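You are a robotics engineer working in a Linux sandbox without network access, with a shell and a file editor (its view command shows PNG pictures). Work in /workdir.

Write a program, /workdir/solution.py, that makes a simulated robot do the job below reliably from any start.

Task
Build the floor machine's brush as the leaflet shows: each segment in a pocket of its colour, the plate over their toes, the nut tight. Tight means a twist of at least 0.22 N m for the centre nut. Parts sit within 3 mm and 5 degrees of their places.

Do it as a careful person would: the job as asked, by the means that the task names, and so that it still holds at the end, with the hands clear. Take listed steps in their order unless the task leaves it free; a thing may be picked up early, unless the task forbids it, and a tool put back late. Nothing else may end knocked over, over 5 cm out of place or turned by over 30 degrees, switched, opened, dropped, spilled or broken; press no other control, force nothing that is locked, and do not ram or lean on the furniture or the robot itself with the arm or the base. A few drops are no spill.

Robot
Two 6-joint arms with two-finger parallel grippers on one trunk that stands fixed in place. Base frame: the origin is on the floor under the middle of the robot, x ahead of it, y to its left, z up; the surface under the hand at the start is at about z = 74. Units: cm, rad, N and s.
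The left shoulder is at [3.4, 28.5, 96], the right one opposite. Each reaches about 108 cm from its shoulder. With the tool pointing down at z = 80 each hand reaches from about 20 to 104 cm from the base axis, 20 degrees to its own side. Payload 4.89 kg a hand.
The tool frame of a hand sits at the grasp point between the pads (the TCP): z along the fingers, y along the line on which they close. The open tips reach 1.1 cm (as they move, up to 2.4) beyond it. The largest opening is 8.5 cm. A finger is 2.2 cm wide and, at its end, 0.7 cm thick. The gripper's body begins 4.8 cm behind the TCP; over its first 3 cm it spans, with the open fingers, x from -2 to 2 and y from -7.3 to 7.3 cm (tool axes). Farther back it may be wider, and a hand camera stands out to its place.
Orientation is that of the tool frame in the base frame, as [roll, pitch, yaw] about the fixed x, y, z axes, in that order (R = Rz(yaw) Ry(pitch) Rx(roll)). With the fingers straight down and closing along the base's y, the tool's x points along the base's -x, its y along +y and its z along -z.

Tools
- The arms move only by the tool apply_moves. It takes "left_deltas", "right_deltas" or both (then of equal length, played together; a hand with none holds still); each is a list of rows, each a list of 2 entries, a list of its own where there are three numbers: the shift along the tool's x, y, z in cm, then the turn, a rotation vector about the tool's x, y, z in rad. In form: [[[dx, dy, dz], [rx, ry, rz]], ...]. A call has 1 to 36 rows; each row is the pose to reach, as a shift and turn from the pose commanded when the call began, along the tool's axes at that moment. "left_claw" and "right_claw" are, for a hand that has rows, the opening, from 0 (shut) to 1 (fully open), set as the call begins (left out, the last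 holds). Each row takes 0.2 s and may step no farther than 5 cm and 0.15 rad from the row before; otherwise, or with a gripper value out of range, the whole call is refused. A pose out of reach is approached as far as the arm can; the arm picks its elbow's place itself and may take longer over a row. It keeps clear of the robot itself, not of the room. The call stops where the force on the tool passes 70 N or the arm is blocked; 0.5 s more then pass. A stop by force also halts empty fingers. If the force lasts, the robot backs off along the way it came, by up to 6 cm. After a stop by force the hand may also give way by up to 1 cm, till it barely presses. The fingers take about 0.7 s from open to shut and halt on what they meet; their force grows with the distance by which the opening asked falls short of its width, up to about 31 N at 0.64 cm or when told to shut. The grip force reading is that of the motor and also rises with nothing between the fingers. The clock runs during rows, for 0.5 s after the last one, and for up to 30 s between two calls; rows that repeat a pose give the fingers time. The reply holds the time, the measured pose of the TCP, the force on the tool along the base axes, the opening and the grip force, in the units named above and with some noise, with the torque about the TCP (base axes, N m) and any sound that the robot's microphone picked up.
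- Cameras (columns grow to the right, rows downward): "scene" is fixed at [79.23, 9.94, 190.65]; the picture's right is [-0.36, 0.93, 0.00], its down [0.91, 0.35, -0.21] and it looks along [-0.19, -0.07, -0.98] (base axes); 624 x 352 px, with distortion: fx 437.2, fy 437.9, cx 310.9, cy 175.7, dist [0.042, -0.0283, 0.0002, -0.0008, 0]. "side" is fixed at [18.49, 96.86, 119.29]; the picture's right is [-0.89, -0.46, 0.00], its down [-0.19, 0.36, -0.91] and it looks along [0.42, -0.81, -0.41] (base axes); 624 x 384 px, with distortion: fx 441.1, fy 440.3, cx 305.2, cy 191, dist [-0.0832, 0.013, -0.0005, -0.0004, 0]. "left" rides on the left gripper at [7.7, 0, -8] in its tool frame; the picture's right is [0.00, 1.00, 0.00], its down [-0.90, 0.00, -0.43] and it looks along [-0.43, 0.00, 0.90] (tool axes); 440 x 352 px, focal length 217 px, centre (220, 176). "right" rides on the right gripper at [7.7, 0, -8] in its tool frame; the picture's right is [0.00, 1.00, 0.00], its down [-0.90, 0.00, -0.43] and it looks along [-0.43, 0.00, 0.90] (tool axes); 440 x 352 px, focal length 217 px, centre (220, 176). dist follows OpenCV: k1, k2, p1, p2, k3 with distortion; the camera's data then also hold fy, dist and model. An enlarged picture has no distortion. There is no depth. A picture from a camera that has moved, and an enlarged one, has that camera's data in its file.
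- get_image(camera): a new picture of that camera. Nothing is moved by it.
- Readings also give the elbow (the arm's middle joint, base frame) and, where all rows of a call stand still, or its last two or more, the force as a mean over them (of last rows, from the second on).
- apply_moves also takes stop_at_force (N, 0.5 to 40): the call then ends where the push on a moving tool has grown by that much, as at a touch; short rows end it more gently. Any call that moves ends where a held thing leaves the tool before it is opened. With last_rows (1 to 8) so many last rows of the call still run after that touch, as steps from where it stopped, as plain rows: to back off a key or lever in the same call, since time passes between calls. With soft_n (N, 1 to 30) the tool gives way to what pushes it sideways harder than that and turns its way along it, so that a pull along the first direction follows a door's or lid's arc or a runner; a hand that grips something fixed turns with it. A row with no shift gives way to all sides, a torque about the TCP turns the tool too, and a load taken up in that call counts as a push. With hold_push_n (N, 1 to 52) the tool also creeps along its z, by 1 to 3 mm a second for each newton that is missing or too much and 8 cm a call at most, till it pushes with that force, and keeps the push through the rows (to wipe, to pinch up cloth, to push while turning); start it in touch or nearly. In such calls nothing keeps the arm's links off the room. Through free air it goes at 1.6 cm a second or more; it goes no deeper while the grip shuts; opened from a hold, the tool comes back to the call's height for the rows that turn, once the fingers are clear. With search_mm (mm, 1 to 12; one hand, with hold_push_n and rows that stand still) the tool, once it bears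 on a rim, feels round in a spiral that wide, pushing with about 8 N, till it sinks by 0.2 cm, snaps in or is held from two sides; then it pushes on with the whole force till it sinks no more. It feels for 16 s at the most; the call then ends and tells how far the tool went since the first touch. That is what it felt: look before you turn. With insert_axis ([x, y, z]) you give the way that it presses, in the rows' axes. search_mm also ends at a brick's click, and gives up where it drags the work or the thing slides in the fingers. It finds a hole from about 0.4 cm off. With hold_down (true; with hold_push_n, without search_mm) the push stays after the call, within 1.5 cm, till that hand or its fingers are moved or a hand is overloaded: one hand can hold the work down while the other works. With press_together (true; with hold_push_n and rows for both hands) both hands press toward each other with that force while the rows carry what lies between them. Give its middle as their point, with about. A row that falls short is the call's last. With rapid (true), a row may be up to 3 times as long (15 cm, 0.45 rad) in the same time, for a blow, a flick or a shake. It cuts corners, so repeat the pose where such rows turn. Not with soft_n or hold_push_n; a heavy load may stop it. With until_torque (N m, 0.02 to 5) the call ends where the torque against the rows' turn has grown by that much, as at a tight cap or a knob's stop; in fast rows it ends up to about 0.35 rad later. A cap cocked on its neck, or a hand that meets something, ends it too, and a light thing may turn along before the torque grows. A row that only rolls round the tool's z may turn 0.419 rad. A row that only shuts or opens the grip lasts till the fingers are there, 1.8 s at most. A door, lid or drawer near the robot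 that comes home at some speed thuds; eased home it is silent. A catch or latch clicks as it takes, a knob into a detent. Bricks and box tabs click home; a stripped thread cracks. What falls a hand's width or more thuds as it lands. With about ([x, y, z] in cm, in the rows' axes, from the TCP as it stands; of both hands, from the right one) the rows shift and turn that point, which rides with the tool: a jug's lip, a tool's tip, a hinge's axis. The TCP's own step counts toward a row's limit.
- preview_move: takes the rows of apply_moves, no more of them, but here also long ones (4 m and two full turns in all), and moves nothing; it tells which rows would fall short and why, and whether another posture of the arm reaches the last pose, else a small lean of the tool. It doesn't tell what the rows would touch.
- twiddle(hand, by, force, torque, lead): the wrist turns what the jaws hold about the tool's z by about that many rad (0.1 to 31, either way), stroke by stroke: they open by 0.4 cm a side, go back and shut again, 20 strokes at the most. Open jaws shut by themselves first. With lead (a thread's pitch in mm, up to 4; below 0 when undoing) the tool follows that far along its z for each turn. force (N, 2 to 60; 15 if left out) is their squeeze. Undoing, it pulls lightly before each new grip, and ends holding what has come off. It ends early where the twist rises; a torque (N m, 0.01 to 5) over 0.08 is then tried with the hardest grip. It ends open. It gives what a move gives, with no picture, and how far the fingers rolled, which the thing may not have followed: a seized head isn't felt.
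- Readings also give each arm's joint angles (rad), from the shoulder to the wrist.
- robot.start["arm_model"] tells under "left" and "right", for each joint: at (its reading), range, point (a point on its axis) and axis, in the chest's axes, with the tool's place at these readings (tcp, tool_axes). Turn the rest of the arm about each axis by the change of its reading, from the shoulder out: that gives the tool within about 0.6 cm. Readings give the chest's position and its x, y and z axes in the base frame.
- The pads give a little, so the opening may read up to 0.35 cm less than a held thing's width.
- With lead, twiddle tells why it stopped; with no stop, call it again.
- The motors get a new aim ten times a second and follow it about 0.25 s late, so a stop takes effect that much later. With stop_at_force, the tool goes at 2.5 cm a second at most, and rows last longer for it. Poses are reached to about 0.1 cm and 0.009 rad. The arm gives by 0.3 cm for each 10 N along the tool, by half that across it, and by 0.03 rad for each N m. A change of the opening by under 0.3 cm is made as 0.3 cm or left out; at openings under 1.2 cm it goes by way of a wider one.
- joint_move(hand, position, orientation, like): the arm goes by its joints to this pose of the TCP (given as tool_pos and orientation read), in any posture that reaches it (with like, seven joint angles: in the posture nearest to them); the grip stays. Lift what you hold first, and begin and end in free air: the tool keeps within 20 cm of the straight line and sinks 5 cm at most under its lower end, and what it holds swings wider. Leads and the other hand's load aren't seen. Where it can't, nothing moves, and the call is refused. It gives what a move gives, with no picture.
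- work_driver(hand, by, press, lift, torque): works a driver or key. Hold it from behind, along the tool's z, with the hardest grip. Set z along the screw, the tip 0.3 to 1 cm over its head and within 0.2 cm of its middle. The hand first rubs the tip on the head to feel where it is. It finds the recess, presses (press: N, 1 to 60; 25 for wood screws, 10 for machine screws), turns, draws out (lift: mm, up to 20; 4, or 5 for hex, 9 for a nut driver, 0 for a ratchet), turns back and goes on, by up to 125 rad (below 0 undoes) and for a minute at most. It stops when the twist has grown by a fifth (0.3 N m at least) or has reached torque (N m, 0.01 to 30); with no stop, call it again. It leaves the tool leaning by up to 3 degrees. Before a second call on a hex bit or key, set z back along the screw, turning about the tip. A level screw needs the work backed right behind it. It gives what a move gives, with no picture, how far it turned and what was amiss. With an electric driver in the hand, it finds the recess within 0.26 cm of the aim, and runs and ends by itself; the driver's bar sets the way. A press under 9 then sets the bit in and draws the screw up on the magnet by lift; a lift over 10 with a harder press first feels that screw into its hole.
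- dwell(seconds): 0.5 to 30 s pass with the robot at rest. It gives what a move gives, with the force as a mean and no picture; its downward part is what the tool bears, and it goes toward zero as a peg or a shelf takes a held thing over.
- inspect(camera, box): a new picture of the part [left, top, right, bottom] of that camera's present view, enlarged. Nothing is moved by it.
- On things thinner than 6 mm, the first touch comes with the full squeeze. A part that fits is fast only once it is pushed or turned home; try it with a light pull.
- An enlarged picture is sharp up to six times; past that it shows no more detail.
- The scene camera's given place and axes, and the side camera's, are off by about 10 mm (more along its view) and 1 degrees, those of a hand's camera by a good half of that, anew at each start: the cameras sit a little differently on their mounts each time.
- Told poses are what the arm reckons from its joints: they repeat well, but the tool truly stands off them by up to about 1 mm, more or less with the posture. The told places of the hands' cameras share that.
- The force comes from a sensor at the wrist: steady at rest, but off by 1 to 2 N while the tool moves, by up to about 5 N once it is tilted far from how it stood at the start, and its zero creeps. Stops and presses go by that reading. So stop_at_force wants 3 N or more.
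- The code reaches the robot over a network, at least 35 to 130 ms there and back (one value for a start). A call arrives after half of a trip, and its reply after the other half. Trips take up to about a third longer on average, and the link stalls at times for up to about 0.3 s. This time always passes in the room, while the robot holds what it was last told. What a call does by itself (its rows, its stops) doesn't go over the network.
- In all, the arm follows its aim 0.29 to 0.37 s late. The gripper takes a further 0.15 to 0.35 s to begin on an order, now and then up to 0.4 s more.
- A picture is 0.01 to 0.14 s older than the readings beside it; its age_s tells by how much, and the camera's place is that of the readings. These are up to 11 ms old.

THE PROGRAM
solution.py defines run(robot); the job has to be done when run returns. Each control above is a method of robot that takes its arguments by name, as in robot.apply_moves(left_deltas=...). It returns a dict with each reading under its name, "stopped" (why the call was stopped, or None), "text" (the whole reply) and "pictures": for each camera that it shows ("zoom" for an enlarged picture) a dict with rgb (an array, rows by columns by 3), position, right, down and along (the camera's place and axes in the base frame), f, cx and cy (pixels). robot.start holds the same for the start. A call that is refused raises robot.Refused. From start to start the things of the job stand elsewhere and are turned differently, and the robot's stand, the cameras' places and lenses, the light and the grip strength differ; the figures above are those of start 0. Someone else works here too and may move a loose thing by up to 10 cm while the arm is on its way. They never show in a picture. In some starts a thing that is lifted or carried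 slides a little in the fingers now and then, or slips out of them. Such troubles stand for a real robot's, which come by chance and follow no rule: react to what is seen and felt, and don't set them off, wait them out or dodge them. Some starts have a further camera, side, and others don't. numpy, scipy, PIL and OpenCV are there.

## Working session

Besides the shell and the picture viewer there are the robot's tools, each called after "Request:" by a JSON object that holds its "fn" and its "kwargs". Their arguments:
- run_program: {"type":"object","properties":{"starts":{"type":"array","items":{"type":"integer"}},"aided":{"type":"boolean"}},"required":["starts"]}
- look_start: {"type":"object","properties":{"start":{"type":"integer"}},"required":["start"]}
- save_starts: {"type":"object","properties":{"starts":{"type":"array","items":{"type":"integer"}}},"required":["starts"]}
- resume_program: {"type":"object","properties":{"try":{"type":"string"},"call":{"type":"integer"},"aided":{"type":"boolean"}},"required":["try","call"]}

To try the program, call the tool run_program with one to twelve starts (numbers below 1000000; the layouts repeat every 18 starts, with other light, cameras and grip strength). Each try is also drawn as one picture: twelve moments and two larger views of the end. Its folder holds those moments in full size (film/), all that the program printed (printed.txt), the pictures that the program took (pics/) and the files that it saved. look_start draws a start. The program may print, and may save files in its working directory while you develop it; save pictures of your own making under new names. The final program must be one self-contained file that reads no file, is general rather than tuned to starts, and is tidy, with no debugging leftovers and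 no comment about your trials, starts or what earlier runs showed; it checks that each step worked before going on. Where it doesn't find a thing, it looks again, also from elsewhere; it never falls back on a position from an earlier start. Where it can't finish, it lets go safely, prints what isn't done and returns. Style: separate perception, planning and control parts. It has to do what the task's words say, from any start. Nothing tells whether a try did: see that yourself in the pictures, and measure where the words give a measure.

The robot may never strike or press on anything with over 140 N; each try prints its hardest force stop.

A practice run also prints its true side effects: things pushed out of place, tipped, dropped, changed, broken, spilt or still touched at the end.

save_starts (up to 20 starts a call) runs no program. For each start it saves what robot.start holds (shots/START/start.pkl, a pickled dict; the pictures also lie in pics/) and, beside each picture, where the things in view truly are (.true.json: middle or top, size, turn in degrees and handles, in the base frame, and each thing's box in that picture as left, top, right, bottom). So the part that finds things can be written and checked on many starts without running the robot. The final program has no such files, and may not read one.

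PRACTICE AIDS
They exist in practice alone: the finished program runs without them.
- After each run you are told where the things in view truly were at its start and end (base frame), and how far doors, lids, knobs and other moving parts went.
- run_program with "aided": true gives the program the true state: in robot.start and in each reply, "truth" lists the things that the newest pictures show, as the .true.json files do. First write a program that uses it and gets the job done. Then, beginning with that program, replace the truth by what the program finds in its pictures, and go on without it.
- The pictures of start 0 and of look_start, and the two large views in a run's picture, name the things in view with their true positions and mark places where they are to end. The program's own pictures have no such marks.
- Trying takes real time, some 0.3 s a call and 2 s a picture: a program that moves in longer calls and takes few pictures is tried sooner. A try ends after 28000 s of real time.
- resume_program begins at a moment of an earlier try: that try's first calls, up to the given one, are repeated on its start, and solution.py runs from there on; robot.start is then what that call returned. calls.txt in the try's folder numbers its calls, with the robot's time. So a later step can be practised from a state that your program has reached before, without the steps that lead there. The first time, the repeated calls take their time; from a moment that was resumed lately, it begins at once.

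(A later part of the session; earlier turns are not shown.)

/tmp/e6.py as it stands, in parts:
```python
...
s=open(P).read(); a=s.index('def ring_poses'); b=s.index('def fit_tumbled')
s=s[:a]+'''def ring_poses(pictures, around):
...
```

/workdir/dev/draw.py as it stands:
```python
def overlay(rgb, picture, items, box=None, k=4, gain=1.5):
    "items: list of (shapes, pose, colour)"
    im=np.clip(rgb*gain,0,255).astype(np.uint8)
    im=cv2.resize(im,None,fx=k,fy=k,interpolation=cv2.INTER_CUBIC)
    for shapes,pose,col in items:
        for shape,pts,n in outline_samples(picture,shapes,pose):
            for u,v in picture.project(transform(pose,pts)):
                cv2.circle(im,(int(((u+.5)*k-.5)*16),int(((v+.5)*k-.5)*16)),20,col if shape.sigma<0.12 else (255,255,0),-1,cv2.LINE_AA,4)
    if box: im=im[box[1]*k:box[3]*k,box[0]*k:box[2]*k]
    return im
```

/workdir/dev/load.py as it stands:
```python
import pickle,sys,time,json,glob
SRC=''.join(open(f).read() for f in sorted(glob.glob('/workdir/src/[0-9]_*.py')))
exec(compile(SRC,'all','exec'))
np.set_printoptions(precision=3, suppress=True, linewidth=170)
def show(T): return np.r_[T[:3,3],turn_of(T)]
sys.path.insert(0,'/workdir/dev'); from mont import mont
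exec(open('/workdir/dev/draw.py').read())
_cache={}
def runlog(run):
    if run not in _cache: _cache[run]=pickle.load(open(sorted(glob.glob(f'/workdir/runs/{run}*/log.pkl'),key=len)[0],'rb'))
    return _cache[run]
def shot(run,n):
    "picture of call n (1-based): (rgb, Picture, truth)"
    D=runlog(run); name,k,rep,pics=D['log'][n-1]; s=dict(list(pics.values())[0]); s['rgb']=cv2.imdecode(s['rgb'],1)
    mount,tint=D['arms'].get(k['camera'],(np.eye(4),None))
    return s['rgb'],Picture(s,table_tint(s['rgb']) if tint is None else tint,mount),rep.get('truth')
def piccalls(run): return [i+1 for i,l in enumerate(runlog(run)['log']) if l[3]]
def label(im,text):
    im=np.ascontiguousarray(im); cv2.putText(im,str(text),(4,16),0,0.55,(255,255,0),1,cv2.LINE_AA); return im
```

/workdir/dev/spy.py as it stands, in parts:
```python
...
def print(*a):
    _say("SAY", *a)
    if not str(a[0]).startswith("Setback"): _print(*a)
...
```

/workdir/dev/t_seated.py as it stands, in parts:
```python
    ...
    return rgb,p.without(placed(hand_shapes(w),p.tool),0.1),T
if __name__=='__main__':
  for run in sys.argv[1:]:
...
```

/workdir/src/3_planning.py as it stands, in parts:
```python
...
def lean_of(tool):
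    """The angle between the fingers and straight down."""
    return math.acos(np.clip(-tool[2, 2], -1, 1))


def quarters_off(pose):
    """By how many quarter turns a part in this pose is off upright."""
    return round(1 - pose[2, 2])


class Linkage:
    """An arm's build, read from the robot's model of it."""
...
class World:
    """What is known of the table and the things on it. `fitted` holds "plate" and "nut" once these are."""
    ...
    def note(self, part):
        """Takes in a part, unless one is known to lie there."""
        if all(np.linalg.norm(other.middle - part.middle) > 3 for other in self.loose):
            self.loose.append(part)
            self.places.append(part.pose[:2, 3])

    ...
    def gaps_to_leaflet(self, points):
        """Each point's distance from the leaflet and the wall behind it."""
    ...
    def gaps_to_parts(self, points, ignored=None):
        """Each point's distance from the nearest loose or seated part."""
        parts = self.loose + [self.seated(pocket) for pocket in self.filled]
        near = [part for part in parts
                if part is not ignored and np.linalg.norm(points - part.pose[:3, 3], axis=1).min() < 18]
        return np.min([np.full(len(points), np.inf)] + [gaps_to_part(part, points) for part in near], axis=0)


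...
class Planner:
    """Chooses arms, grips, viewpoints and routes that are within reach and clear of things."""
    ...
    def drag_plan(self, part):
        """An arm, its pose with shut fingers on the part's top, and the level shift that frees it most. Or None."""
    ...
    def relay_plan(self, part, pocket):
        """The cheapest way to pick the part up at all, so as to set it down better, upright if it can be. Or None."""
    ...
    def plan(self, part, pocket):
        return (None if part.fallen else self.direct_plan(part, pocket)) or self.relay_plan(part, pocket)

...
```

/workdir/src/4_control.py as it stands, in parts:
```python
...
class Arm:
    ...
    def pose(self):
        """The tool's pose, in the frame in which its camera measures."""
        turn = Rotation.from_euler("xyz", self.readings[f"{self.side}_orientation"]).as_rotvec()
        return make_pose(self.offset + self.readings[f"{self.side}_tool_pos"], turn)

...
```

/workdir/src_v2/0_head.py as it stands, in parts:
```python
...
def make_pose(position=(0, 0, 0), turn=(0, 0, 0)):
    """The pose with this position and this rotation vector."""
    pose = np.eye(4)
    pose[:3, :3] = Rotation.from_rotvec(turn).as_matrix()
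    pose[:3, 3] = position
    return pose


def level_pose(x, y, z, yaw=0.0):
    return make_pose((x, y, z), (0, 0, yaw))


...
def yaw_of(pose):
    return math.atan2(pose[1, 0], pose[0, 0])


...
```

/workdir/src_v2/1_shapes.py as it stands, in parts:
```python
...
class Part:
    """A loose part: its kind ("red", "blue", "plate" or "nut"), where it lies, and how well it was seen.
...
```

Request:
{"fn": "run_program", "kwargs": {"starts": [5000,5001,5002,5003,5004,5005,5006,5007,5008,5009,5010,5011], "aided": false}}

```text
start 5000: the program ran to its end; ended at 703 s after 245 calls; force stops 0; side effects: none; picture: runs/020_start5000/film.png
truly, at the start (base frame, cm): brush disc middle [61.5, 3.7, 76.5], turned 84.0 degrees; brush segment middle [68.9, 22.9, 76.5], turned -4.0 degrees; brush segment middle [87.8, 39.0, 76.5], turned -132.0 degrees; brush segment middle [64.8, -19.9, 76.5], turned -96.0 degrees; brush segment middle [58.3, 31.4, 76.5], turned 0.0 degrees; brush segment middle [46.8, -32.1, 76.5], turned 62.0 degrees; brush segment middle [74.8, -39.4, 76.5], turned 104.0 degrees; brush segment middle [68.1, 47.3, 76.5], turned 77.0 degrees; brush segment middle [79.0, -23.6, 76.5], turned 38.0 degrees; clamp plate middle [83.5, 26.0, 74.8], turned -90.0 degrees; centre nut middle [82.3, -39.8, 74.8], turned -110.0 degrees
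truly, at the end (base frame, cm): brush disc middle [61.5, 3.6, 76.5], turned 84.0 degrees; brush segment middle [60.6, -4.8, 78.0], turned -96.0 degrees; brush segment middle [66.9, -3.0, 78.0], turned -51.0 degrees; brush segment middle [70.0, 2.8, 78.0], turned -6.0 degrees; brush segment middle [54.9, -1.7, 78.0], turned -141.0 degrees; brush segment middle [53.0, 4.6, 78.0], turned 174.0 degrees; brush segment middle [68.1, 9.0, 78.0], turned 39.0 degrees; brush segment middle [62.4, 12.1, 78.0], turned 84.0 degrees; brush segment middle [56.1, 10.3, 78.0], turned 129.0 degrees; clamp plate middle [61.5, 3.6, 77.0], turned -90.0 degrees; centre nut middle [61.5, 3.6, 78.6], turned 157.0 degrees
truly, parts that move: light switch rocker turns from -7 (shut) to 7 (open) degrees: 7 at the start, 7 to 7 on the way, 7 at the end
The brush is built.

start 5001: the program ran to its end; ended at 716 s after 227 calls; force stops 0; side effects: none; picture: runs/020_start5001/film.png
truly, at the start (base frame, cm): brush disc middle [47.7, -2.3, 76.5], turned -3.0 degrees; brush segment middle [71.5, 36.9, 76.5], turned 9.0 degrees; brush segment middle [50.2, 37.6, 76.5], turned -171.0 degrees; brush segment middle [58.7, -31.9, 76.5], turned 6.0 degrees; brush segment middle [50.3, 21.5, 76.5], turned -140.0 degrees; brush segment middle [48.1, -29.0, 76.5], turned 124.0 degrees; brush segment middle [69.6, -44.0, 76.5], turned 37.0 degrees; brush segment middle [61.1, 44.9, 76.5], turned -8.0 degrees; brush segment middle [84.1, -28.8, 76.5], turned 45.0 degrees; clamp plate middle [71.9, 24.6, 74.8], turned -89.0 degrees; centre nut middle [71.5, -13.6, 74.8], turned -142.0 degrees
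truly, at the end (base frame, cm): brush disc middle [48.3, -2.3, 76.5], turned -4.0 degrees; brush segment middle [48.9, 6.2, 78.0], turned 86.0 degrees; brush segment middle [54.8, 3.3, 78.0], turned 41.0 degrees; brush segment middle [39.9, -1.7, 78.0], turned 176.0 degrees; brush segment middle [41.9, -7.9, 78.0], turned -139.0 degrees; brush segment middle [47.8, -10.7, 78.0], turned -94.0 degrees; brush segment middle [53.9, -8.7, 78.0], turned -49.0 degrees; brush segment middle [56.8, -2.8, 78.0], turned -4.0 degrees; brush segment middle [42.7, 4.1, 78.0], turned 131.0 degrees; clamp plate middle [48.4, -2.3, 77.0], turned -86.0 degrees; centre nut middle [48.3, -2.3, 78.6], turned 170.0 degrees
The brush is built.

start 5002: the program ran to its end; ended at 641 s after 218 calls; force stops 0; side effects: none; picture: runs/020_start5002/film.png
truly, at the start (base frame, cm): brush disc middle [61.7, -12.2, 76.5], turned -67.0 degrees; brush segment middle [79.3, 41.9, 76.5], turned 179.0 degrees; brush segment middle [56.2, 46.8, 76.5], turned -170.0 degrees; brush segment middle [71.2, -35.7, 76.5], turned -177.0 degrees; brush segment middle [74.8, 34.2, 76.5], turned 163.0 degrees; brush segment middle [80.3, -49.1, 76.5], turned 28.0 degrees; brush segment middle [68.1, -59.1, 76.5], turned -138.0 degrees; brush segment middle [73.8, 20.8, 76.5], turned -165.0 degrees; brush segment middle [83.0, -38.4, 76.5], turned 34.0 degrees; clamp plate middle [90.2, 28.8, 74.8], turned -103.0 degrees; centre nut middle [57.3, -44.6, 74.8], turned 163.0 degrees
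truly, at the end (base frame, cm): brush disc middle [61.6, -12.2, 76.5], turned -67.0 degrees; brush segment middle [53.8, -15.6, 78.0], turned -157.0 degrees; brush segment middle [53.7, -9.1, 78.0], turned 158.0 degrees; brush segment middle [58.3, -4.4, 78.0], turned 113.0 degrees; brush segment middle [58.5, -20.1, 78.0], turned -112.0 degrees; brush segment middle [65.0, -20.1, 78.0], turned -67.0 degrees; brush segment middle [69.5, -15.3, 78.0], turned -22.0 degrees; brush segment middle [69.4, -8.9, 78.0], turned 23.0 degrees; brush segment middle [64.8, -4.3, 78.0], turned 68.0 degrees; clamp plate middle [61.6, -12.2, 77.0], turned -81.0 degrees; centre nut middle [61.6, -12.2, 78.6], turned 137.0 degrees
The brush is built.

start 5003: the program ran to its end; ended at 976 s after 332 calls; force stops 0; side effects: none; picture: runs/020_start5003/film.png
truly, at the start (base frame, cm): brush disc middle [57.9, -2.6, 76.5], turned 94.0 degrees; brush segment middle [70.7, 40.8, 76.5], turned -176.0 degrees; brush segment middle [82.5, 42.1, 76.5], turned -99.0 degrees; brush segment middle [59.6, -25.9, 76.5], turned 74.0 degrees; brush segment middle [80.4, 9.9, 76.5], turned 126.0 degrees; brush segment middle [81.3, -44.1, 76.5], turned -125.0 degrees; brush segment middle [73.3, -44.6, 76.5], turned 77.0 degrees; brush segment middle [54.6, 27.9, 76.5], turned 139.0 degrees; brush segment middle [64.9, -41.1, 76.5], turned -40.0 degrees; clamp plate middle [82.5, 23.4, 74.8], turned -89.0 degrees; centre nut middle [79.5, -17.5, 74.8], turned -21.0 degrees
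truly, at the end (base frame, cm): brush disc middle [58.5, -2.5, 76.5], turned 93.0 degrees; brush segment middle [67.0, -2.0, 78.0], turned 3.0 degrees; brush segment middle [64.2, 3.8, 78.0], turned 48.0 degrees; brush segment middle [58.9, -11.0, 78.0], turned -87.0 degrees; brush segment middle [52.2, 3.3, 78.0], turned 138.0 degrees; brush segment middle [50.0, -2.8, 78.0], turned -178.0 degrees; brush segment middle [64.8, -8.2, 78.0], turned -42.0 degrees; brush segment middle [58.1, 6.1, 78.0], turned 92.0 degrees; brush segment middle [52.8, -8.7, 78.0], turned -133.0 degrees; clamp plate middle [58.4, -2.5, 77.0], turned -87.0 degrees; centre nut middle [58.5, -2.5, 78.6], turned -54.0 degrees
truly, parts that move: light switch rocker turns from -7 (shut) to 7 (open) degrees: 7 at the start, 7 to 7 on the way, 7 at the end
Setback with a red part: it has slid in the fingers
Setback with a red part: it would not go into its pocket
Setback with a red part: it has slid in the fingers
Setback with a red part: it has slid in the fingers
Setback with a red part: it slipped out of the fingers
The brush is built.

start 5004: the program ran to its end; ended at 790 s after 279 calls; force stops 0; side effects: none; picture: runs/020_start5004/film.png
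truly, at the start (base frame, cm): brush disc middle [54.9, 7.7, 76.5], turned 3.0 degrees; brush segment middle [75.4, 47.9, 76.5], turned -81.0 degrees; brush segment middle [70.4, 39.0, 76.5], turned 3.0 degrees; brush segment middle [48.3, -31.0, 76.5], turned 60.0 degrees; brush segment middle [73.7, 29.5, 76.5], turned -105.0 degrees; brush segment middle [50.8, -11.4, 76.5], turned -169.0 degrees; brush segment middle [67.9, -43.0, 76.5], turned 119.0 degrees; brush segment middle [56.6, 30.9, 76.5], turned -31.0 degrees; brush segment middle [76.7, -30.8, 76.5], turned -113.0 degrees; clamp plate middle [58.8, 53.2, 74.8], turned 55.0 degrees; centre nut middle [66.2, -16.6, 74.8], turned -38.0 degrees; brush leaflet middle [86.1, -2.6, 87.3], turned -86.0 degrees
truly, at the end (base frame, cm): brush disc middle [54.8, 7.7, 76.5], turned 3.0 degrees; brush segment middle [55.3, -0.8, 78.0], turned -87.0 degrees; brush segment middle [60.5, 14.1, 78.0], turned 49.0 degrees; brush segment middle [54.3, 16.2, 78.0], turned 93.0 degrees; brush segment middle [48.5, 13.4, 78.0], turned 138.0 degrees; brush segment middle [63.3, 8.2, 78.0], turned 3.0 degrees; brush segment middle [49.2, 1.4, 78.0], turned -132.0 degrees; brush segment middle [46.3, 7.2, 78.0], turned -177.0 degrees; brush segment middle [61.2, 2.1, 78.0], turned -42.0 degrees; clamp plate middle [54.9, 7.6, 77.0], turned 77.0 degrees; centre nut middle [54.8, 7.7, 78.6], turned -56.0 degrees
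truly, parts that move: light switch rocker turns from -7 (shut) to 7 (open) degrees: 7 at the start, 7 to 7 on the way, 7 at the end
Setback with a red part: it slipped out of the fingers
Setback with a red part: it slipped out of the fingers
Setback with a blue part: it is not where it was
The brush is built.

start 5005: the program ran to its end; ended at 681 s after 235 calls; force stops 0; side effects: none; picture: runs/020_start5005/film.png
truly, at the start (base frame, cm): brush disc middle [61.9, -3.7, 76.5], turned 1.0 degrees; brush segment middle [47.2, 18.9, 76.5], turned 76.0 degrees; brush segment middle [89.8, 35.8, 76.5], turned 170.0 degrees; brush segment middle [53.5, -30.5, 76.5], turned -142.0 degrees; brush segment middle [74.1, 21.1, 76.5], turned 180.0 degrees; brush segment middle [68.6, -22.7, 76.5], turned 1.0 degrees; brush segment middle [67.0, -53.3, 76.5], turned 176.0 degrees; brush segment middle [64.2, 28.5, 76.5], turned 96.0 degrees; brush segment middle [71.8, -42.2, 76.5], turned 13.0 degrees; clamp plate middle [88.1, 19.0, 74.8], turned 19.0 degrees; centre nut middle [67.0, -31.3, 74.8], turned 94.0 degrees; brush leaflet middle [91.9, -10.5, 87.3], turned -84.0 degrees
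truly, at the end (base frame, cm): brush disc middle [61.9, -3.7, 76.5], turned 1.0 degrees; brush segment middle [62.0, -12.2, 78.0], turned -89.0 degrees; brush segment middle [55.8, 2.2, 78.0], turned 136.0 degrees; brush segment middle [61.7, 4.8, 78.0], turned 91.0 degrees; brush segment middle [67.8, 2.4, 78.0], turned 46.0 degrees; brush segment middle [53.4, -3.9, 78.0], turned -179.0 degrees; brush segment middle [68.0, -9.7, 78.0], turned -44.0 degrees; brush segment middle [70.4, -3.6, 78.0], turned 1.0 degrees; brush segment middle [56.0, -9.8, 78.0], turned -134.0 degrees; clamp plate middle [61.8, -3.8, 77.0], turned 19.0 degrees; centre nut middle [61.9, -3.7, 78.6], turned -4.0 degrees
truly, parts that move: light switch rocker turns from -7 (shut) to 7 (open) degrees: 7 at the start, 7 to 7 on the way, 7 at the end
Setback with a blue part: it is not where it was
The brush is built.

start 5006: the program ran to its end; ended at 1072 s after 464 calls; force stops 0; side effects: none; picture: runs/020_start5006/film.png
truly, at the start (base frame, cm): brush disc middle [77.1, 0.4, 76.5], turned -88.0 degrees; brush segment middle [99.5, 26.2, 76.5], turned -111.0 degrees; brush segment middle [87.0, 34.9, 76.5], turned -137.0 degrees; brush segment middle [70.4, -42.2, 76.5], turned -99.0 degrees; brush segment middle [70.2, 45.4, 76.5], turned 83.0 degrees; brush segment middle [61.2, -22.0, 76.5], turned 171.0 degrees; brush segment middle [101.0, -36.0, 76.5], turned 78.0 degrees; brush segment middle [75.3, 33.9, 76.5], turned 25.0 degrees; brush segment middle [82.0, -37.3, 76.5], turned -12.0 degrees; clamp plate middle [70.2, 22.8, 74.8], turned 159.0 degrees; centre nut middle [67.4, -57.5, 74.8], turned -147.0 degrees
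truly, at the end (base frame, cm): brush disc middle [77.3, 0.6, 76.5], turned -87.0 degrees; brush segment middle [85.8, 1.0, 77.9], turned 3.0 degrees; brush segment middle [83.1, 6.9, 77.9], turned 48.0 degrees; brush segment middle [68.9, 0.1, 77.9], turned -177.0 degrees; brush segment middle [71.7, -5.7, 77.9], turned -132.0 degrees; brush segment middle [76.9, 9.0, 77.9], turned 93.0 degrees; brush segment middle [108.7, -34.0, 76.5], turned 66.0 degrees; brush segment middle [77.8, -7.9, 77.9], turned -87.0 degrees; brush segment middle [71.1, 6.3, 77.9], turned 138.0 degrees; clamp plate middle [70.2, 22.8, 74.8], turned 159.0 degrees; centre nut middle [67.4, -57.5, 74.8], turned -147.0 degrees
truly, parts that move: light switch rocker turns from -7 (shut) to 7 (open) degrees: 7 at the start, 7 to 7 on the way, 7 at the end
Setback with a blue part: it slipped out of the fingers
Setback with a blue part: it has slid in the fingers
Setback with a blue part: it is not where it was
Setback with a blue part: it seems to lie where the hands cannot get at it
Setback with a blue part: it seems to lie where the hands cannot get at it
Setback with a blue part: it seems to lie where the hands cannot get at it
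Setback with a blue part: it seems to lie where the hands cannot get at it
Setback with a blue part: it seems to lie where the hands cannot get at it
Setback with a blue part: it seems to lie where the hands cannot get at it
Setback with a blue part: it seems to lie where the hands cannot get at it
Setback with a blue part: it seems to lie where the hands cannot get at it
Setback with a blue part: it seems to lie where the hands cannot get at it
Setback with a blue part: it seems to lie where the hands cannot get at it
Setback with a blue part: it seems to lie where the hands cannot get at it
Setback with a blue part: it seems to lie where the hands cannot get at it
Setback with a blue part: it seems to lie where the hands cannot get at it
Setback with a blue part: it seems to lie where the hands cannot get at it
Setback with a blue part: it seems to lie where the hands cannot get at it
Setback with a blue part: it seems to lie where the hands cannot get at it
Setback with a blue part: it seems to lie where the hands cannot get at it
Setback with a blue part: it seems to lie where the hands cannot get at it
Setback with a blue part: it seems to lie where the hands cannot get at it
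Setback with a blue part: it seems to lie where the hands cannot get at it
Setback with a blue part: it seems to lie where the hands cannot get at it
Setback with a blue part: it seems to lie where the hands cannot get at it
Setback with a blue part: it seems to lie where the hands cannot get at it
Stopped: a blue part would not go to its place
Not done: 1 of the segments are not in their pockets; the plate is not on; the nut is not tight

start 5007: the program ran to its end; ended at 889 s after 297 calls; force stops 0; side effects: none; picture: runs/020_start5007/film.png
truly, at the start (base frame, cm): brush disc middle [65.5, -9.0, 76.5], turned -90.0 degrees; brush segment middle [57.5, 11.5, 76.5], turned -22.0 degrees; brush segment middle [51.4, 24.4, 76.5], turned 48.0 degrees; brush segment middle [84.6, -41.3, 76.5], turned 26.0 degrees; brush segment middle [62.8, 27.7, 76.5], turned -117.0 degrees; brush segment middle [63.8, -28.4, 76.5], turned 170.0 degrees; brush segment middle [70.8, -44.7, 76.5], turned 90.0 degrees; brush segment middle [79.3, 36.6, 76.5], turned -178.0 degrees; brush segment middle [76.0, -61.4, 76.5], turned 40.0 degrees; clamp plate middle [82.2, 25.6, 74.8], turned -150.0 degrees; centre nut middle [56.3, -42.4, 74.8], turned 50.0 degrees; brush leaflet middle [93.2, -11.0, 87.3], turned -90.0 degrees
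truly, at the end (base frame, cm): brush disc middle [65.6, -9.2, 76.5], turned -90.0 degrees; brush segment middle [74.2, -9.3, 78.0], turned 0.0 degrees; brush segment middle [59.7, -15.2, 78.0], turned -135.0 degrees; brush segment middle [65.7, -0.7, 78.0], turned 90.0 degrees; brush segment middle [71.7, -15.2, 78.0], turned -45.0 degrees; brush segment middle [57.2, -9.2, 78.0], turned 180.0 degrees; brush segment middle [59.7, -3.2, 78.0], turned 135.0 degrees; brush segment middle [65.7, -17.7, 78.0], turned -90.0 degrees; brush segment middle [71.7, -3.2, 78.0], turned 45.0 degrees; clamp plate middle [65.6, -9.3, 77.0], turned -157.0 degrees; centre nut middle [65.6, -9.2, 78.6], turned 15.0 degrees
truly, parts that move: light switch rocker turns from -7 (shut) to 7 (open) degrees: 7 at the start, 7 to 7 on the way, 7 at the end
Setback with a red part: it has slid in the fingers
Setback with a blue part: it has slid in the fingers
Setback with a blue part: it slipped out of the fingers
Setback with a blue part: it slipped out of the fingers
Setback with a plate part: the fingers missed it
The brush is built.

start 5008: the program ran to its end; ended at 1018 s after 369 calls; force stops 0; side effects: none; picture: runs/020_start5008/film.png
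truly, at the start (base frame, cm): brush disc middle [75.5, 6.0, 76.5], turned -90.0 degrees; brush segment middle [82.8, 45.4, 76.5], turned -78.0 degrees; brush segment middle [66.6, 29.9, 76.5], turned 124.0 degrees; brush segment middle [86.1, -14.0, 76.5], turned 145.0 degrees; brush segment middle [94.0, 44.9, 76.5], turned -154.0 degrees; brush segment middle [63.3, -16.5, 76.5], turned 168.0 degrees; brush segment middle [63.2, -38.2, 76.5], turned -85.0 degrees; brush segment middle [67.0, 45.4, 76.5], turned -34.0 degrees; brush segment middle [81.0, -30.4, 76.5], turned 96.0 degrees; clamp plate middle [84.5, 28.7, 74.8], turned 114.0 degrees; centre nut middle [100.1, -21.0, 74.8], turned -179.0 degrees
truly, at the end (base frame, cm): brush disc middle [75.5, 6.0, 76.5], turned -90.0 degrees; brush segment middle [75.5, 14.4, 78.0], turned 90.0 degrees; brush segment middle [81.5, 11.9, 78.0], turned 45.0 degrees; brush segment middle [75.6, -2.5, 78.0], turned -90.0 degrees; brush segment middle [69.5, 0.0, 78.0], turned -135.0 degrees; brush segment middle [67.0, 6.0, 78.0], turned -180.0 degrees; brush segment middle [69.5, 12.0, 78.0], turned 135.0 degrees; brush segment middle [84.0, 6.0, 78.0], turned 0.0 degrees; brush segment middle [81.6, 0.0, 78.0], turned -45.0 degrees; clamp plate middle [75.6, 6.0, 77.0], turned 131.0 degrees; centre nut middle [75.5, 6.0, 78.6], turned 161.0 degrees
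truly, parts that move: light switch rocker turns from -7 (shut) to 7 (open) degrees: 7 at the start, 7 to 7 on the way, 7 at the end
Setback with a red part: it slipped out of the fingers
Setback with a red part: it would not go into its pocket
Setback with a red part: it has slid in the fingers
Setback with a red part: it has slid in the fingers
Setback with a plate part: it slipped out of the fingers
Setback with a plate part: it slipped out of the fingers
The brush is built.

start 5009: the program ran to its end; ended at 894 s after 317 calls; force stops 0; side effects: none; picture: runs/020_start5009/film.png
truly, at the start (base frame, cm): brush disc middle [77.8, 5.5, 76.5], turned 81.0 degrees; brush segment middle [75.1, 45.6, 76.5], turned 1.0 degrees; brush segment middle [86.3, 49.8, 76.5], turned -82.0 degrees; brush segment middle [86.7, -30.4, 76.5], turned -31.0 degrees; brush segment middle [67.1, 24.7, 76.5], turned -2.0 degrees; brush segment middle [78.8, -17.5, 76.5], turned 142.0 degrees; brush segment middle [64.5, -26.8, 76.5], turned 104.0 degrees; brush segment middle [76.5, 57.7, 76.5], turned 173.0 degrees; brush segment middle [69.4, -36.6, 76.5], turned 152.0 degrees; clamp plate middle [92.7, 33.6, 74.8], turned 51.0 degrees; centre nut middle [87.9, -20.5, 74.8], turned -52.0 degrees
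truly, at the end (base frame, cm): brush disc middle [78.1, 5.8, 76.5], turned 80.0 degrees; brush segment middle [79.5, 14.1, 78.0], turned 80.0 degrees; brush segment middle [85.1, 10.6, 78.0], turned 35.0 degrees; brush segment middle [69.7, 7.1, 77.9], turned 170.0 degrees; brush segment middle [73.1, 12.7, 78.0], turned 125.0 degrees; brush segment middle [76.7, -2.6, 78.0], turned -100.0 degrees; brush segment middle [83.0, -1.2, 78.0], turned -55.0 degrees; brush segment middle [86.4, 4.3, 78.0], turned -10.0 degrees; brush segment middle [71.1, 0.8, 78.0], turned -144.0 degrees; clamp plate middle [78.0, 5.7, 77.0], turned 28.0 degrees; centre nut middle [78.1, 5.8, 78.6], turned -98.0 degrees
truly, parts that move: light switch rocker turns from -7 (shut) to 7 (open) degrees: 7 at the start, 7 to 7 on the way, 7 at the end
Setback with a red part: it slipped out of the fingers
Setback with a blue part: it has slid in the fingers
Setback with a blue part: it slipped out of the fingers
Setback with a blue part: it has slid in the fingers
The brush is built.

start 5010: the program ran to its end; ended at 661 s after 222 calls; force stops 0; side effects: none; picture: runs/020_start5010/film.png
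truly, at the start (base frame, cm): brush disc middle [56.5, -11.7, 76.5], turned -80.0 degrees; brush segment middle [40.4, 19.9, 76.5], turned -87.0 degrees; brush segment middle [58.3, 24.6, 76.5], turned -15.0 degrees; brush segment middle [74.1, -57.6, 76.5], turned 162.0 degrees; brush segment middle [57.1, 14.1, 76.5], turned -156.0 degrees; brush segment middle [47.3, -35.4, 76.5], turned -113.0 degrees; brush segment middle [55.7, -43.2, 76.5], turned 81.0 degrees; brush segment middle [73.7, 35.2, 76.5], turned -45.0 degrees; brush segment middle [75.1, -38.9, 76.5], turned 74.0 degrees; clamp plate middle [72.3, 12.9, 74.8], turned 90.0 degrees; centre nut middle [68.3, -43.7, 74.8], turned 68.0 degrees; brush leaflet middle [88.4, -9.0, 87.3], turned -90.0 degrees
truly, at the end (base frame, cm): brush disc middle [56.5, -11.8, 76.5], turned -80.0 degrees; brush segment middle [58.0, -20.2, 78.0], turned -79.0 degrees; brush segment middle [51.6, -18.8, 78.0], turned -125.0 degrees; brush segment middle [54.9, -3.5, 78.0], turned 100.0 degrees; brush segment middle [61.3, -4.8, 78.0], turned 55.0 degrees; brush segment middle [48.1, -13.4, 78.0], turned -170.0 degrees; brush segment middle [63.5, -16.7, 78.0], turned -35.0 degrees; brush segment middle [64.8, -10.3, 78.0], turned 10.0 degrees; brush segment middle [49.5, -7.0, 78.0], turned 145.0 degrees; clamp plate middle [56.4, -11.8, 77.0], turned 91.0 degrees; centre nut middle [56.5, -11.8, 78.6], turned 31.0 degrees
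The brush is built.

start 5011: the program ran to its end; ended at 731 s after 252 calls; force stops 0; side effects: none; picture: runs/020_start5011/film.png
truly, at the start (base frame, cm): brush disc middle [75.5, -9.0, 76.5], turned -90.0 degrees; brush segment middle [64.0, 12.5, 76.5], turned 131.0 degrees; brush segment middle [77.5, 20.7, 76.5], turned 123.0 degrees; brush segment middle [78.1, -38.4, 76.5], turned -21.0 degrees; brush segment middle [74.8, 11.3, 76.5], turned -157.0 degrees; brush segment middle [75.0, -29.3, 76.5], turned -142.0 degrees; brush segment middle [88.9, -53.1, 76.5], turned -93.0 degrees; brush segment middle [77.8, 35.0, 76.5], turned -44.0 degrees; brush segment middle [69.3, -47.9, 76.5], turned 65.0 degrees; clamp plate middle [92.9, 21.7, 74.8], turned -132.0 degrees; centre nut middle [87.6, -35.4, 74.8], turned 161.0 degrees
truly, at the end (base frame, cm): brush disc middle [75.5, -8.9, 76.5], turned -91.0 degrees; brush segment middle [75.7, -0.5, 78.0], turned 90.0 degrees; brush segment middle [69.5, -14.8, 78.0], turned -135.0 degrees; brush segment middle [84.1, -9.0, 78.0], turned -1.0 degrees; brush segment middle [81.6, -3.0, 78.0], turned 45.0 degrees; brush segment middle [75.5, -17.4, 78.0], turned -91.0 degrees; brush segment middle [69.7, -2.9, 78.0], turned 135.0 degrees; brush segment middle [67.1, -8.8, 78.0], turned 179.0 degrees; brush segment middle [81.5, -15.0, 78.0], turned -46.0 degrees; clamp plate middle [75.6, -8.9, 77.0], turned -121.0 degrees; centre nut middle [75.5, -8.9, 78.6], turned 110.0 degrees
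Setback with a blue part: it slipped out of the fingers
Setback with a blue part: it has slid in the fingers
The brush is built.
```

View /workdir/runs/020_start5006/film.png

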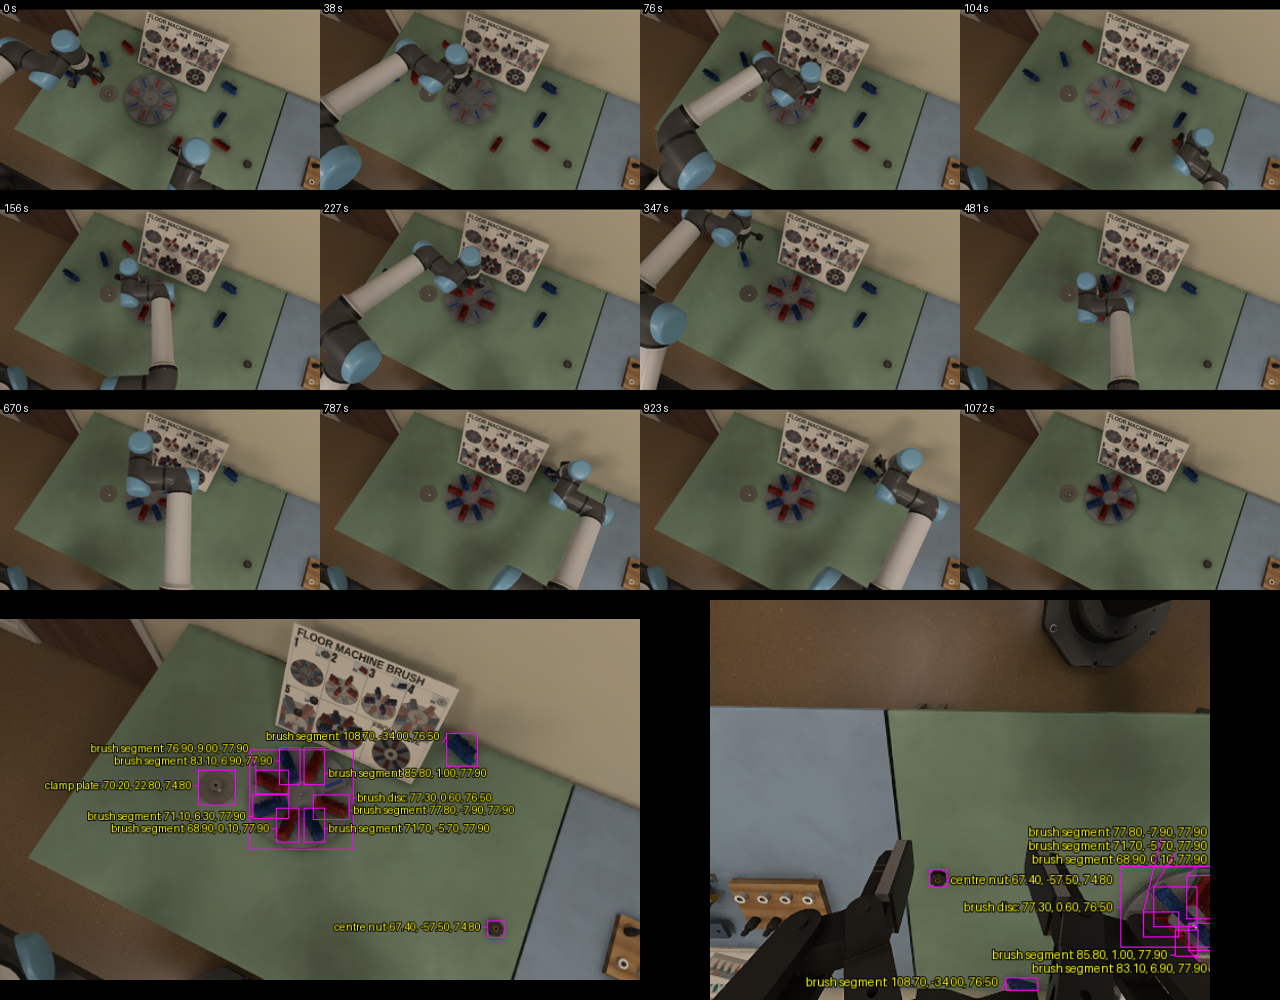

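```bash
cd /workdir && ls runs/020_start5006 runs/020_start5006/film; ls runs/020_start5006/pics | wc -l; head -5 runs/020_start5006/calls.txt | cut -c1-300; cat dev/t_plan.py | head -40; python - <<'E'
import pickle
L=pickle.load(open('dev/layouts.pkl','rb'))
print(type(L), len(L))
x=L[2] if not isinstance(L,dict) else L[list(L)[2]]
print(x if len(str(x))<3000 else str(x)[:3000])
E
```

```text
runs/020_start5006:
calls.txt
film
film.png
pics
printed.txt
solution.py

runs/020_start5006/film:
00_0s.png
01_38s.png
02_76s.png
03_104s.png
04_156s.png
05_227s.png
06_347s.png
07_481s.png
08_670s.png
09_787s.png
10_923s.png
11_1072s.png
334
1 2.6 s apply_moves
2 2.6 s get_image
3 4.7 s apply_moves
4 4.8 s get_image
5 6.4 s apply_moves
exec(open('/workdir/dev/load.py').read())
import os
if not os.path.exists('dev/layouts.pkl'):
    out={}
    for i in range(18):
        s=pickle.load(open(f'shots/{i}/start.pkl','rb')); T={}
        for f in glob.glob(f'shots/{i}/pics/*.true.json'):
            for t in json.load(open(f))['things']: T[(t['name'],tuple(t['centre']))]=t
        pics=[Picture(s['pictures'][c],table_tint(s['pictures'][c]['rgb']),np.eye(4)) for c in ('left','right')]
        out[i]=(list(T.values()),find_leaflet(pics,74),s['arm_model'])
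    pickle.dump(out,open('dev/layouts.pkl','wb'))
LAY=pickle.load(open('dev/layouts.pkl','rb'))
rng=np.random.default_rng(int(sys.argv[1]) if len(sys.argv)>1 else 0)
chest=make_pose((0,0,96))
for i,(T,leaf,model) in LAY.items():
    t0=time.time(); w=World(leaflet=leaf)
    segs=[t for t in T if 'segment' in t['name']]
    for sd in (1,-1):
        own=[t for t in segs if (t['centre'][1]>[d for d in T if 'disc' in d['name']][0]['centre'][1])==(sd>0)]
        for t,c in zip(own,rng.permutation(['red','red','blue','blue'])): w.note(Part(str(c),level_pose(*t['centre'][:2],74,math.radians(t['yaw']))))
    for t in T:
        if 'disc' in t['name']: w.disc=level_pose(*t['centre'][:2],75.4,math.radians(t['yaw']))
        for k in ('plate','nut'):
            if k in t['name']: w.note(Part(k,level_pose(*t['centre'][:2],74)))
    P=Planner(w,{h:Linkage(model[h],chest) for h in ('left','right')}); pose={h:P.rest_pose(h) for h in ('left','right')}
    rows=0; line=''; busy='left'
    def go(h,g,balls):
        global rows
        rows+=len(P.route(h,pose[h],g,balls)); pose[h]=g
    try:
      for h in ('right','left'):
        for turn,pitch,aside in ((-1.5, 0.0, (0, 5)), (-0.7, 0.45, (-4, 0)), (0.0, 0.0, (0, -7)), (0.0, 0.1, (0, 7)),(0.7, -0.3, (-3, 0)), (1.5, 0.1, (0, -5))):
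            like=level_pose(0,0,0,P.linkages[h].posture(w.disc@FINGERS_DOWN)[0]+math.pi+turn)@FINGERS_DOWN@make_pose(turn=(0,pitch,0))
            v=P.viewpoint(h,w.disc[:3,3]+(*aside,0),26,0.25,like,hand_balls(8.5)); go(h,v,hand_balls(8.5))
            if angle_between(v,like)>0.05: line+=f'~{angle_between(v,like):.1f}'
        if h=='right': go(h,P.rest_pose(h),hand_balls(8.5))
      for kind in ['red']*4+['blue']*4+['plate','nut']:
        for _ in range(3):
            p=P.next_plan(kind,busy); h=p.side
            if h!=busy: go(busy,P.rest_pose(busy),hand_balls(5))
<class 'dict'> 18
([{'name': 'brush disc', 'centre': [77.1, 0.4, 76.5], 'size': [28.0, 28.0, 5.1], 'yaw': -88.0, 'tilt': 0, 'foot_top_z': [74.0, 79.1], 'box': [104, 160, 230, 266]}, {'name': 'brush segment', 'centre': [99.5, 26.2, 76.5], 'size': [9.0, 3.0, 5.1], 'yaw': -111.0, 'tilt': 0, 'foot_top_z': [74.0, 79.1], 'box': [255, 275, 289, 306]}, {'name': 'brush segment', 'centre': [87.0, 34.9, 76.5], 'size': [9.0, 3.0, 5.1], 'yaw': -137.0, 'tilt': 0, 'foot_top_z': [74.0, 79.1]}, {'name': 'brush segment', 'centre': [70.4, -42.2, 76.5], 'size': [9.0, 3.0, 5.1], 'yaw': -99.0, 'tilt': 0, 'foot_top_z': [74.0, 79.1]}, {'name': 'brush segment', 'centre': [70.2, 45.4, 76.5], 'size': [9.0, 3.0, 5.1], 'yaw': 83.0, 'tilt': 0, 'foot_top_z': [74.0, 79.1], 'box': [352, 181, 412, 208]}, {'name': 'brush segment', 'centre': [61.2, -22.0, 76.5], 'size': [9.0, 3.0, 5.1], 'yaw': 171.0, 'tilt': 0, 'foot_top_z': [74.0, 79.1], 'box': [16, 128, 59, 176]}, {'name': 'brush segment', 'centre': [101.0, -36.0, 76.5], 'size': [9.0, 3.0, 5.1], 'yaw': 78.0, 'tilt': 0, 'foot_top_z': [74.0, 79.1], 'box': [23, 282, 46, 298]}, {'name': 'brush segment', 'centre': [75.3, 33.9, 76.5], 'size': [9.0, 3.0, 5.1], 'yaw': 25.0, 'tilt': 0, 'foot_top_z':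 [74.0, 79.1], 'box': [305, 192, 333, 228]}, {'name': 'brush segment', 'centre': [82.0, -37.3, 76.5], 'size': [9.0, 3.0, 5.1], 'yaw': -12.0, 'tilt': 0, 'foot_top_z': [74.0, 79.1], 'box': [0, 218, 24, 263]}, {'name': 'clamp plate', 'centre': [70.2, 22.8, 74.8], 'size': [10.0, 9.5, 1.6], 'yaw': 159.0, 'tilt': 0, 'foot_top_z': [74.0, 75.6], 'box': [246, 168, 293, 209]}, {'name': 'centre nut', 'centre': [67.4, -57.5, 74.8], 'size': [3.8, 3.8, 1.6], 'yaw': -147.0, 'tilt': 0, 'foot_top_z': [74.0, 75.6]}], array([[ 9.99745774e-01,  2.25474649e-02,  0.00000000e+00,
         9.32128122e+01],
       [-2.25474649e-02,  9.99745774e-01,  0.00000000e+00,
        -4.73692319e+00],
       [ 0.00000000e+00,  0.00000000e+00,  1.00000000e+00,
         7.40000000e+01],
       [ 0.00000000e+00,  0.00000000e+00,  0.00000000e+00,
         1.00000000e+00]]), {'left': {'at': [0.31329, 0.16197, 0.0, 1.57027, 1.73224, 1.57062, 0.31398], 'range': [[-2.96706, 2.96706], [-1.65806, 1.95477], [0.0, 0.0], [0.03491, 2.86234], [-1.15192, 4.76475], [-2.96706, 2.96706], [-3.05433, 3.05433]], 'point': [[6.0, 42.0, 0.0], [1.75, 28.87, 0.0], [1.75, 28.87, 0.0], [12.3, 39.22, 41.94], [49.11, 27.3, 35.64], [45.2, 15.22, 35.64], [54.71, 12.13, 25.64]], 'axis': [[0.0, 0.0, -1.0], [0.3082, 0.9513, 0.0], [0.0, 0.0, 0.0], [0.3082, 0.9513, 0.0], [-0.3082, -0.9513, 0.0], [0.9513, -0.3082, -0.0001], [0.0001, 0.0002, 1.0]], 'slides': [False, False, False, False, False, False, False], 'tcp': [54.71, 12.13, 11.44], 'tool_axes': [[-1.0, -0.0007, 0.0001], [-0.0007, 1.0, -0.0002], [-0.0001, -0.0002, -1.0]]}, 'right': {'at': [0.07679, 0.14137, 0.0, 1.56591, 1.70903, 1.57132, 0.07575], 'range': [[-2.96706, 2.96706], [-1.65806, 1.95477], [0.0, 0.0], [0.03491, 2.86234], [-1.15192, 4.76475], [-2.96706, 2.96706], [-3.05433
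```

```bash
cd /workdir && cat dev/load.py; cat > dev/t_moved.py <<'E'
exec(open('/workdir/dev/load.py').read())
import collections
LAY=pickle.load(open('dev/layouts.pkl','rb'))
rng=np.random.default_rng(int(sys.argv[1]) if len(sys.argv)>1 else 0)
N=int(sys.argv[2]) if len(sys.argv)>2 else 6
chest=make_pose((0,0,96)); tally=collections.Counter()
def world_of(i):
    T,leaf,model=LAY[i]; w=World(leaflet=leaf)
    for t in T:
        if 'disc' in t['name']: w.disc=level_pose(*t['centre'][:2],75.4,math.radians(t['yaw']))
        for k,kind in (('plate','plate'),('nut','nut'),('segment','red')):
            if k in t['name']: w.note(Part(kind,level_pose(*t['centre'][:2],74,math.radians(t['yaw']))))
    return w,Planner(w,{h:Linkage(model[h],chest) for h in ('left','right')})
if __name__=='__main__':
  for i in LAY:
    w,P=world_of(i)
    for k,part in enumerate(list(w.loose)):
        for _ in range(N):
            a,r=rng.uniform(0,6.283),rng.uniform(4,10)
            new=Part(part.kind,level_pose(part.pose[0,3]+r*math.cos(a),part.pose[1,3]+r*math.sin(a),74,yaw_of(part.pose)+rng.uniform(-.5,.5)))
            pts=np.vstack([s.corners for s in new.shapes]+[new.middle])
            w.loose[k]=new
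            if w.gaps_to_parts(pts,new).min()<0.3 or w.gaps_to_leaflet(pts).min()<-0.3 or np.linalg.norm(pts[:,:2]-w.disc[:2,3],axis=1).min()<14.3:
                w.loose[k]=part; continue
            pocket=0 if new.is_segment else None
            p=P.plan(new,pocket)
            how='none' if p is None else 'relay' if p.relay else 'direct'
            if p is None:
                q=P.relay_plan(replace(new,fallen=True),pocket)
                how='tumble' if q else 'drag' if P.drag_plan(new) else 'none'
                print(i,new.kind,np.round(new.pose[:2,3],1),round(math.degrees(yaw_of(new.pose))),how,'leaflet gap',round(w.gaps_to_leaflet(pts).min(),1),'parts gap',round(w.gaps_to_parts(pts,new).min(),1), q and (q.grip.width,round(lean_of(q.grasp),2),quarters_off(q.rest)),flush=True)
            tally[how]+=1
            w.loose[k]=part
  print(tally)
E
time python dev/t_moved.py 0 8
```

```text
import pickle,sys,time,json,glob
SRC=''.join(open(f).read() for f in sorted(glob.glob('/workdir/src/[0-9]_*.py')))
exec(compile(SRC,'all','exec'))
np.set_printoptions(precision=3, suppress=True, linewidth=170)
def show(T): return np.r_[T[:3,3],turn_of(T)]
sys.path.insert(0,'/workdir/dev'); from mont import mont
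exec(open('/workdir/dev/draw.py').read())
_cache={}
def runlog(run):
    if run not in _cache: _cache[run]=pickle.load(open(sorted(glob.glob(f'/workdir/runs/{run}*/log.pkl'),key=len)[0],'rb'))
    return _cache[run]
def shot(run,n):
    "picture of call n (1-based): (rgb, Picture, truth)"
    D=runlog(run); name,k,rep,pics=D['log'][n-1]; s=dict(list(pics.values())[0]); s['rgb']=cv2.imdecode(s['rgb'],1)
    mount,tint=D['arms'].get(k['camera'],(np.eye(4),None))
    return s['rgb'],Picture(s,table_tint(s['rgb']) if tint is None else tint,mount),rep.get('truth')
def piccalls(run): return [i+1 for i,l in enumerate(runlog(run)['log']) if l[3]]
def label(im,text):
    im=np.ascontiguousarray(im); cv2.putText(im,str(text),(4,16),0,0.55,(255,255,0),1,cv2.LINE_AA); return im
1 red [69.5 21.3] 90 drag leaflet gap 11.3 parts gap 0.3 None
1 red [68.6 21.2] 107 drag leaflet gap 11.3 parts gap 0.9 None
1 red [ 67.8 -49.8] -9 drag leaflet gap 18.1 parts gap 0.4 None
2 red [109.3 -35.7] 88 none leaflet gap 1.6 parts gap inf None
2 red [105.8 -31.5] 85 drag leaflet gap 0.2 parts gap inf None
3 red [ 85.  -35.6] 19 drag leaflet gap -0.2 parts gap 9.0 None
4 nut [109.4 -21. ] 172 none leaflet gap 2.2 parts gap inf None
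5 red [ 63.5 -36.4] 98 drag leaflet gap 30.6 parts gap 1.6 None
6 red [60.1 18. ] -12 drag leaflet gap 12.2 parts gap 1.1 None
7 red [79.  12.4] 132 drag leaflet gap 7.8 parts gap 0.9 None
7 red [ 72.9 -41.7] -43 drag leaflet gap 15.9 parts gap 2.7 None
7 red [80.2 18.4] -147 drag leaflet gap 14.0 parts gap 0.3 None
8 red [54.5 49. ] -146 drag leaflet gap 23.6 parts gap 0.8 None
8 red [57.8 53.9] -29 drag leaflet gap 22.4 parts gap 0.5 None
8 red [57.  55.3] -46 drag leaflet gap 24.0 parts gap 0.9 None
9 red [ 62.3 -44.3] -85 drag leaflet gap 20.4 parts gap 0.3 None
9 red [ 82.3 -28. ] 25 drag leaflet gap -0.2 parts gap 9.3 None
10 red [71.7 46.2] 106 drag leaflet gap 20.8 parts gap 0.3 None
11 red [ 71.4 -41.7] -36 drag leaflet gap 11.5 parts gap 1.0 None
11 red [ 65.7 -46.8] -21 drag leaflet gap 17.2 parts gap 1.0 None
16 red [77.1 38.2] 175 drag leaflet gap 21.5 parts gap 0.6 None
16 red [76.8 24.4] 150 drag leaflet gap 8.7 parts gap 0.6 None
17 red [73.8 43.4] -78 drag leaflet gap 27.0 parts gap 0.4 None
Counter({'direct': 1108, 'relay': 48, 'drag': 21, 'none': 2})
real	0m17.244s
user	0m17.289s
sys	0m0.074s
```

```bash
cd /workdir && ls runs/020_start5006/pics | tail -12; python - <<'E'
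import cv2,glob,numpy as np
fs=sorted(glob.glob('runs/020_start5006/pics/*.png'))[-4:]
ims=[cv2.imread(f) for f in fs]
print(fs,[i.shape for i in ims])
ims=[cv2.resize(i,(440,352)) for i in ims]
cv2.imwrite('view/m.png',np.vstack([np.hstack(ims[:2]),np.hstack(ims[2:])]))
E
```

```text
506_right.json
506_right.png
508_right.json
508_right.png
510_right.json
510_right.png
512_right.json
512_right.png
515_right.json
515_right.png
517_right.json
517_right.png
['runs/020_start5006/pics/510_right.png', 'runs/020_start5006/pics/512_right.png', 'runs/020_start5006/pics/515_right.png', 'runs/020_start5006/pics/517_right.png'] [(352, 440, 3), (352, 440, 3), (352, 440, 3), (352, 440, 3)]
```

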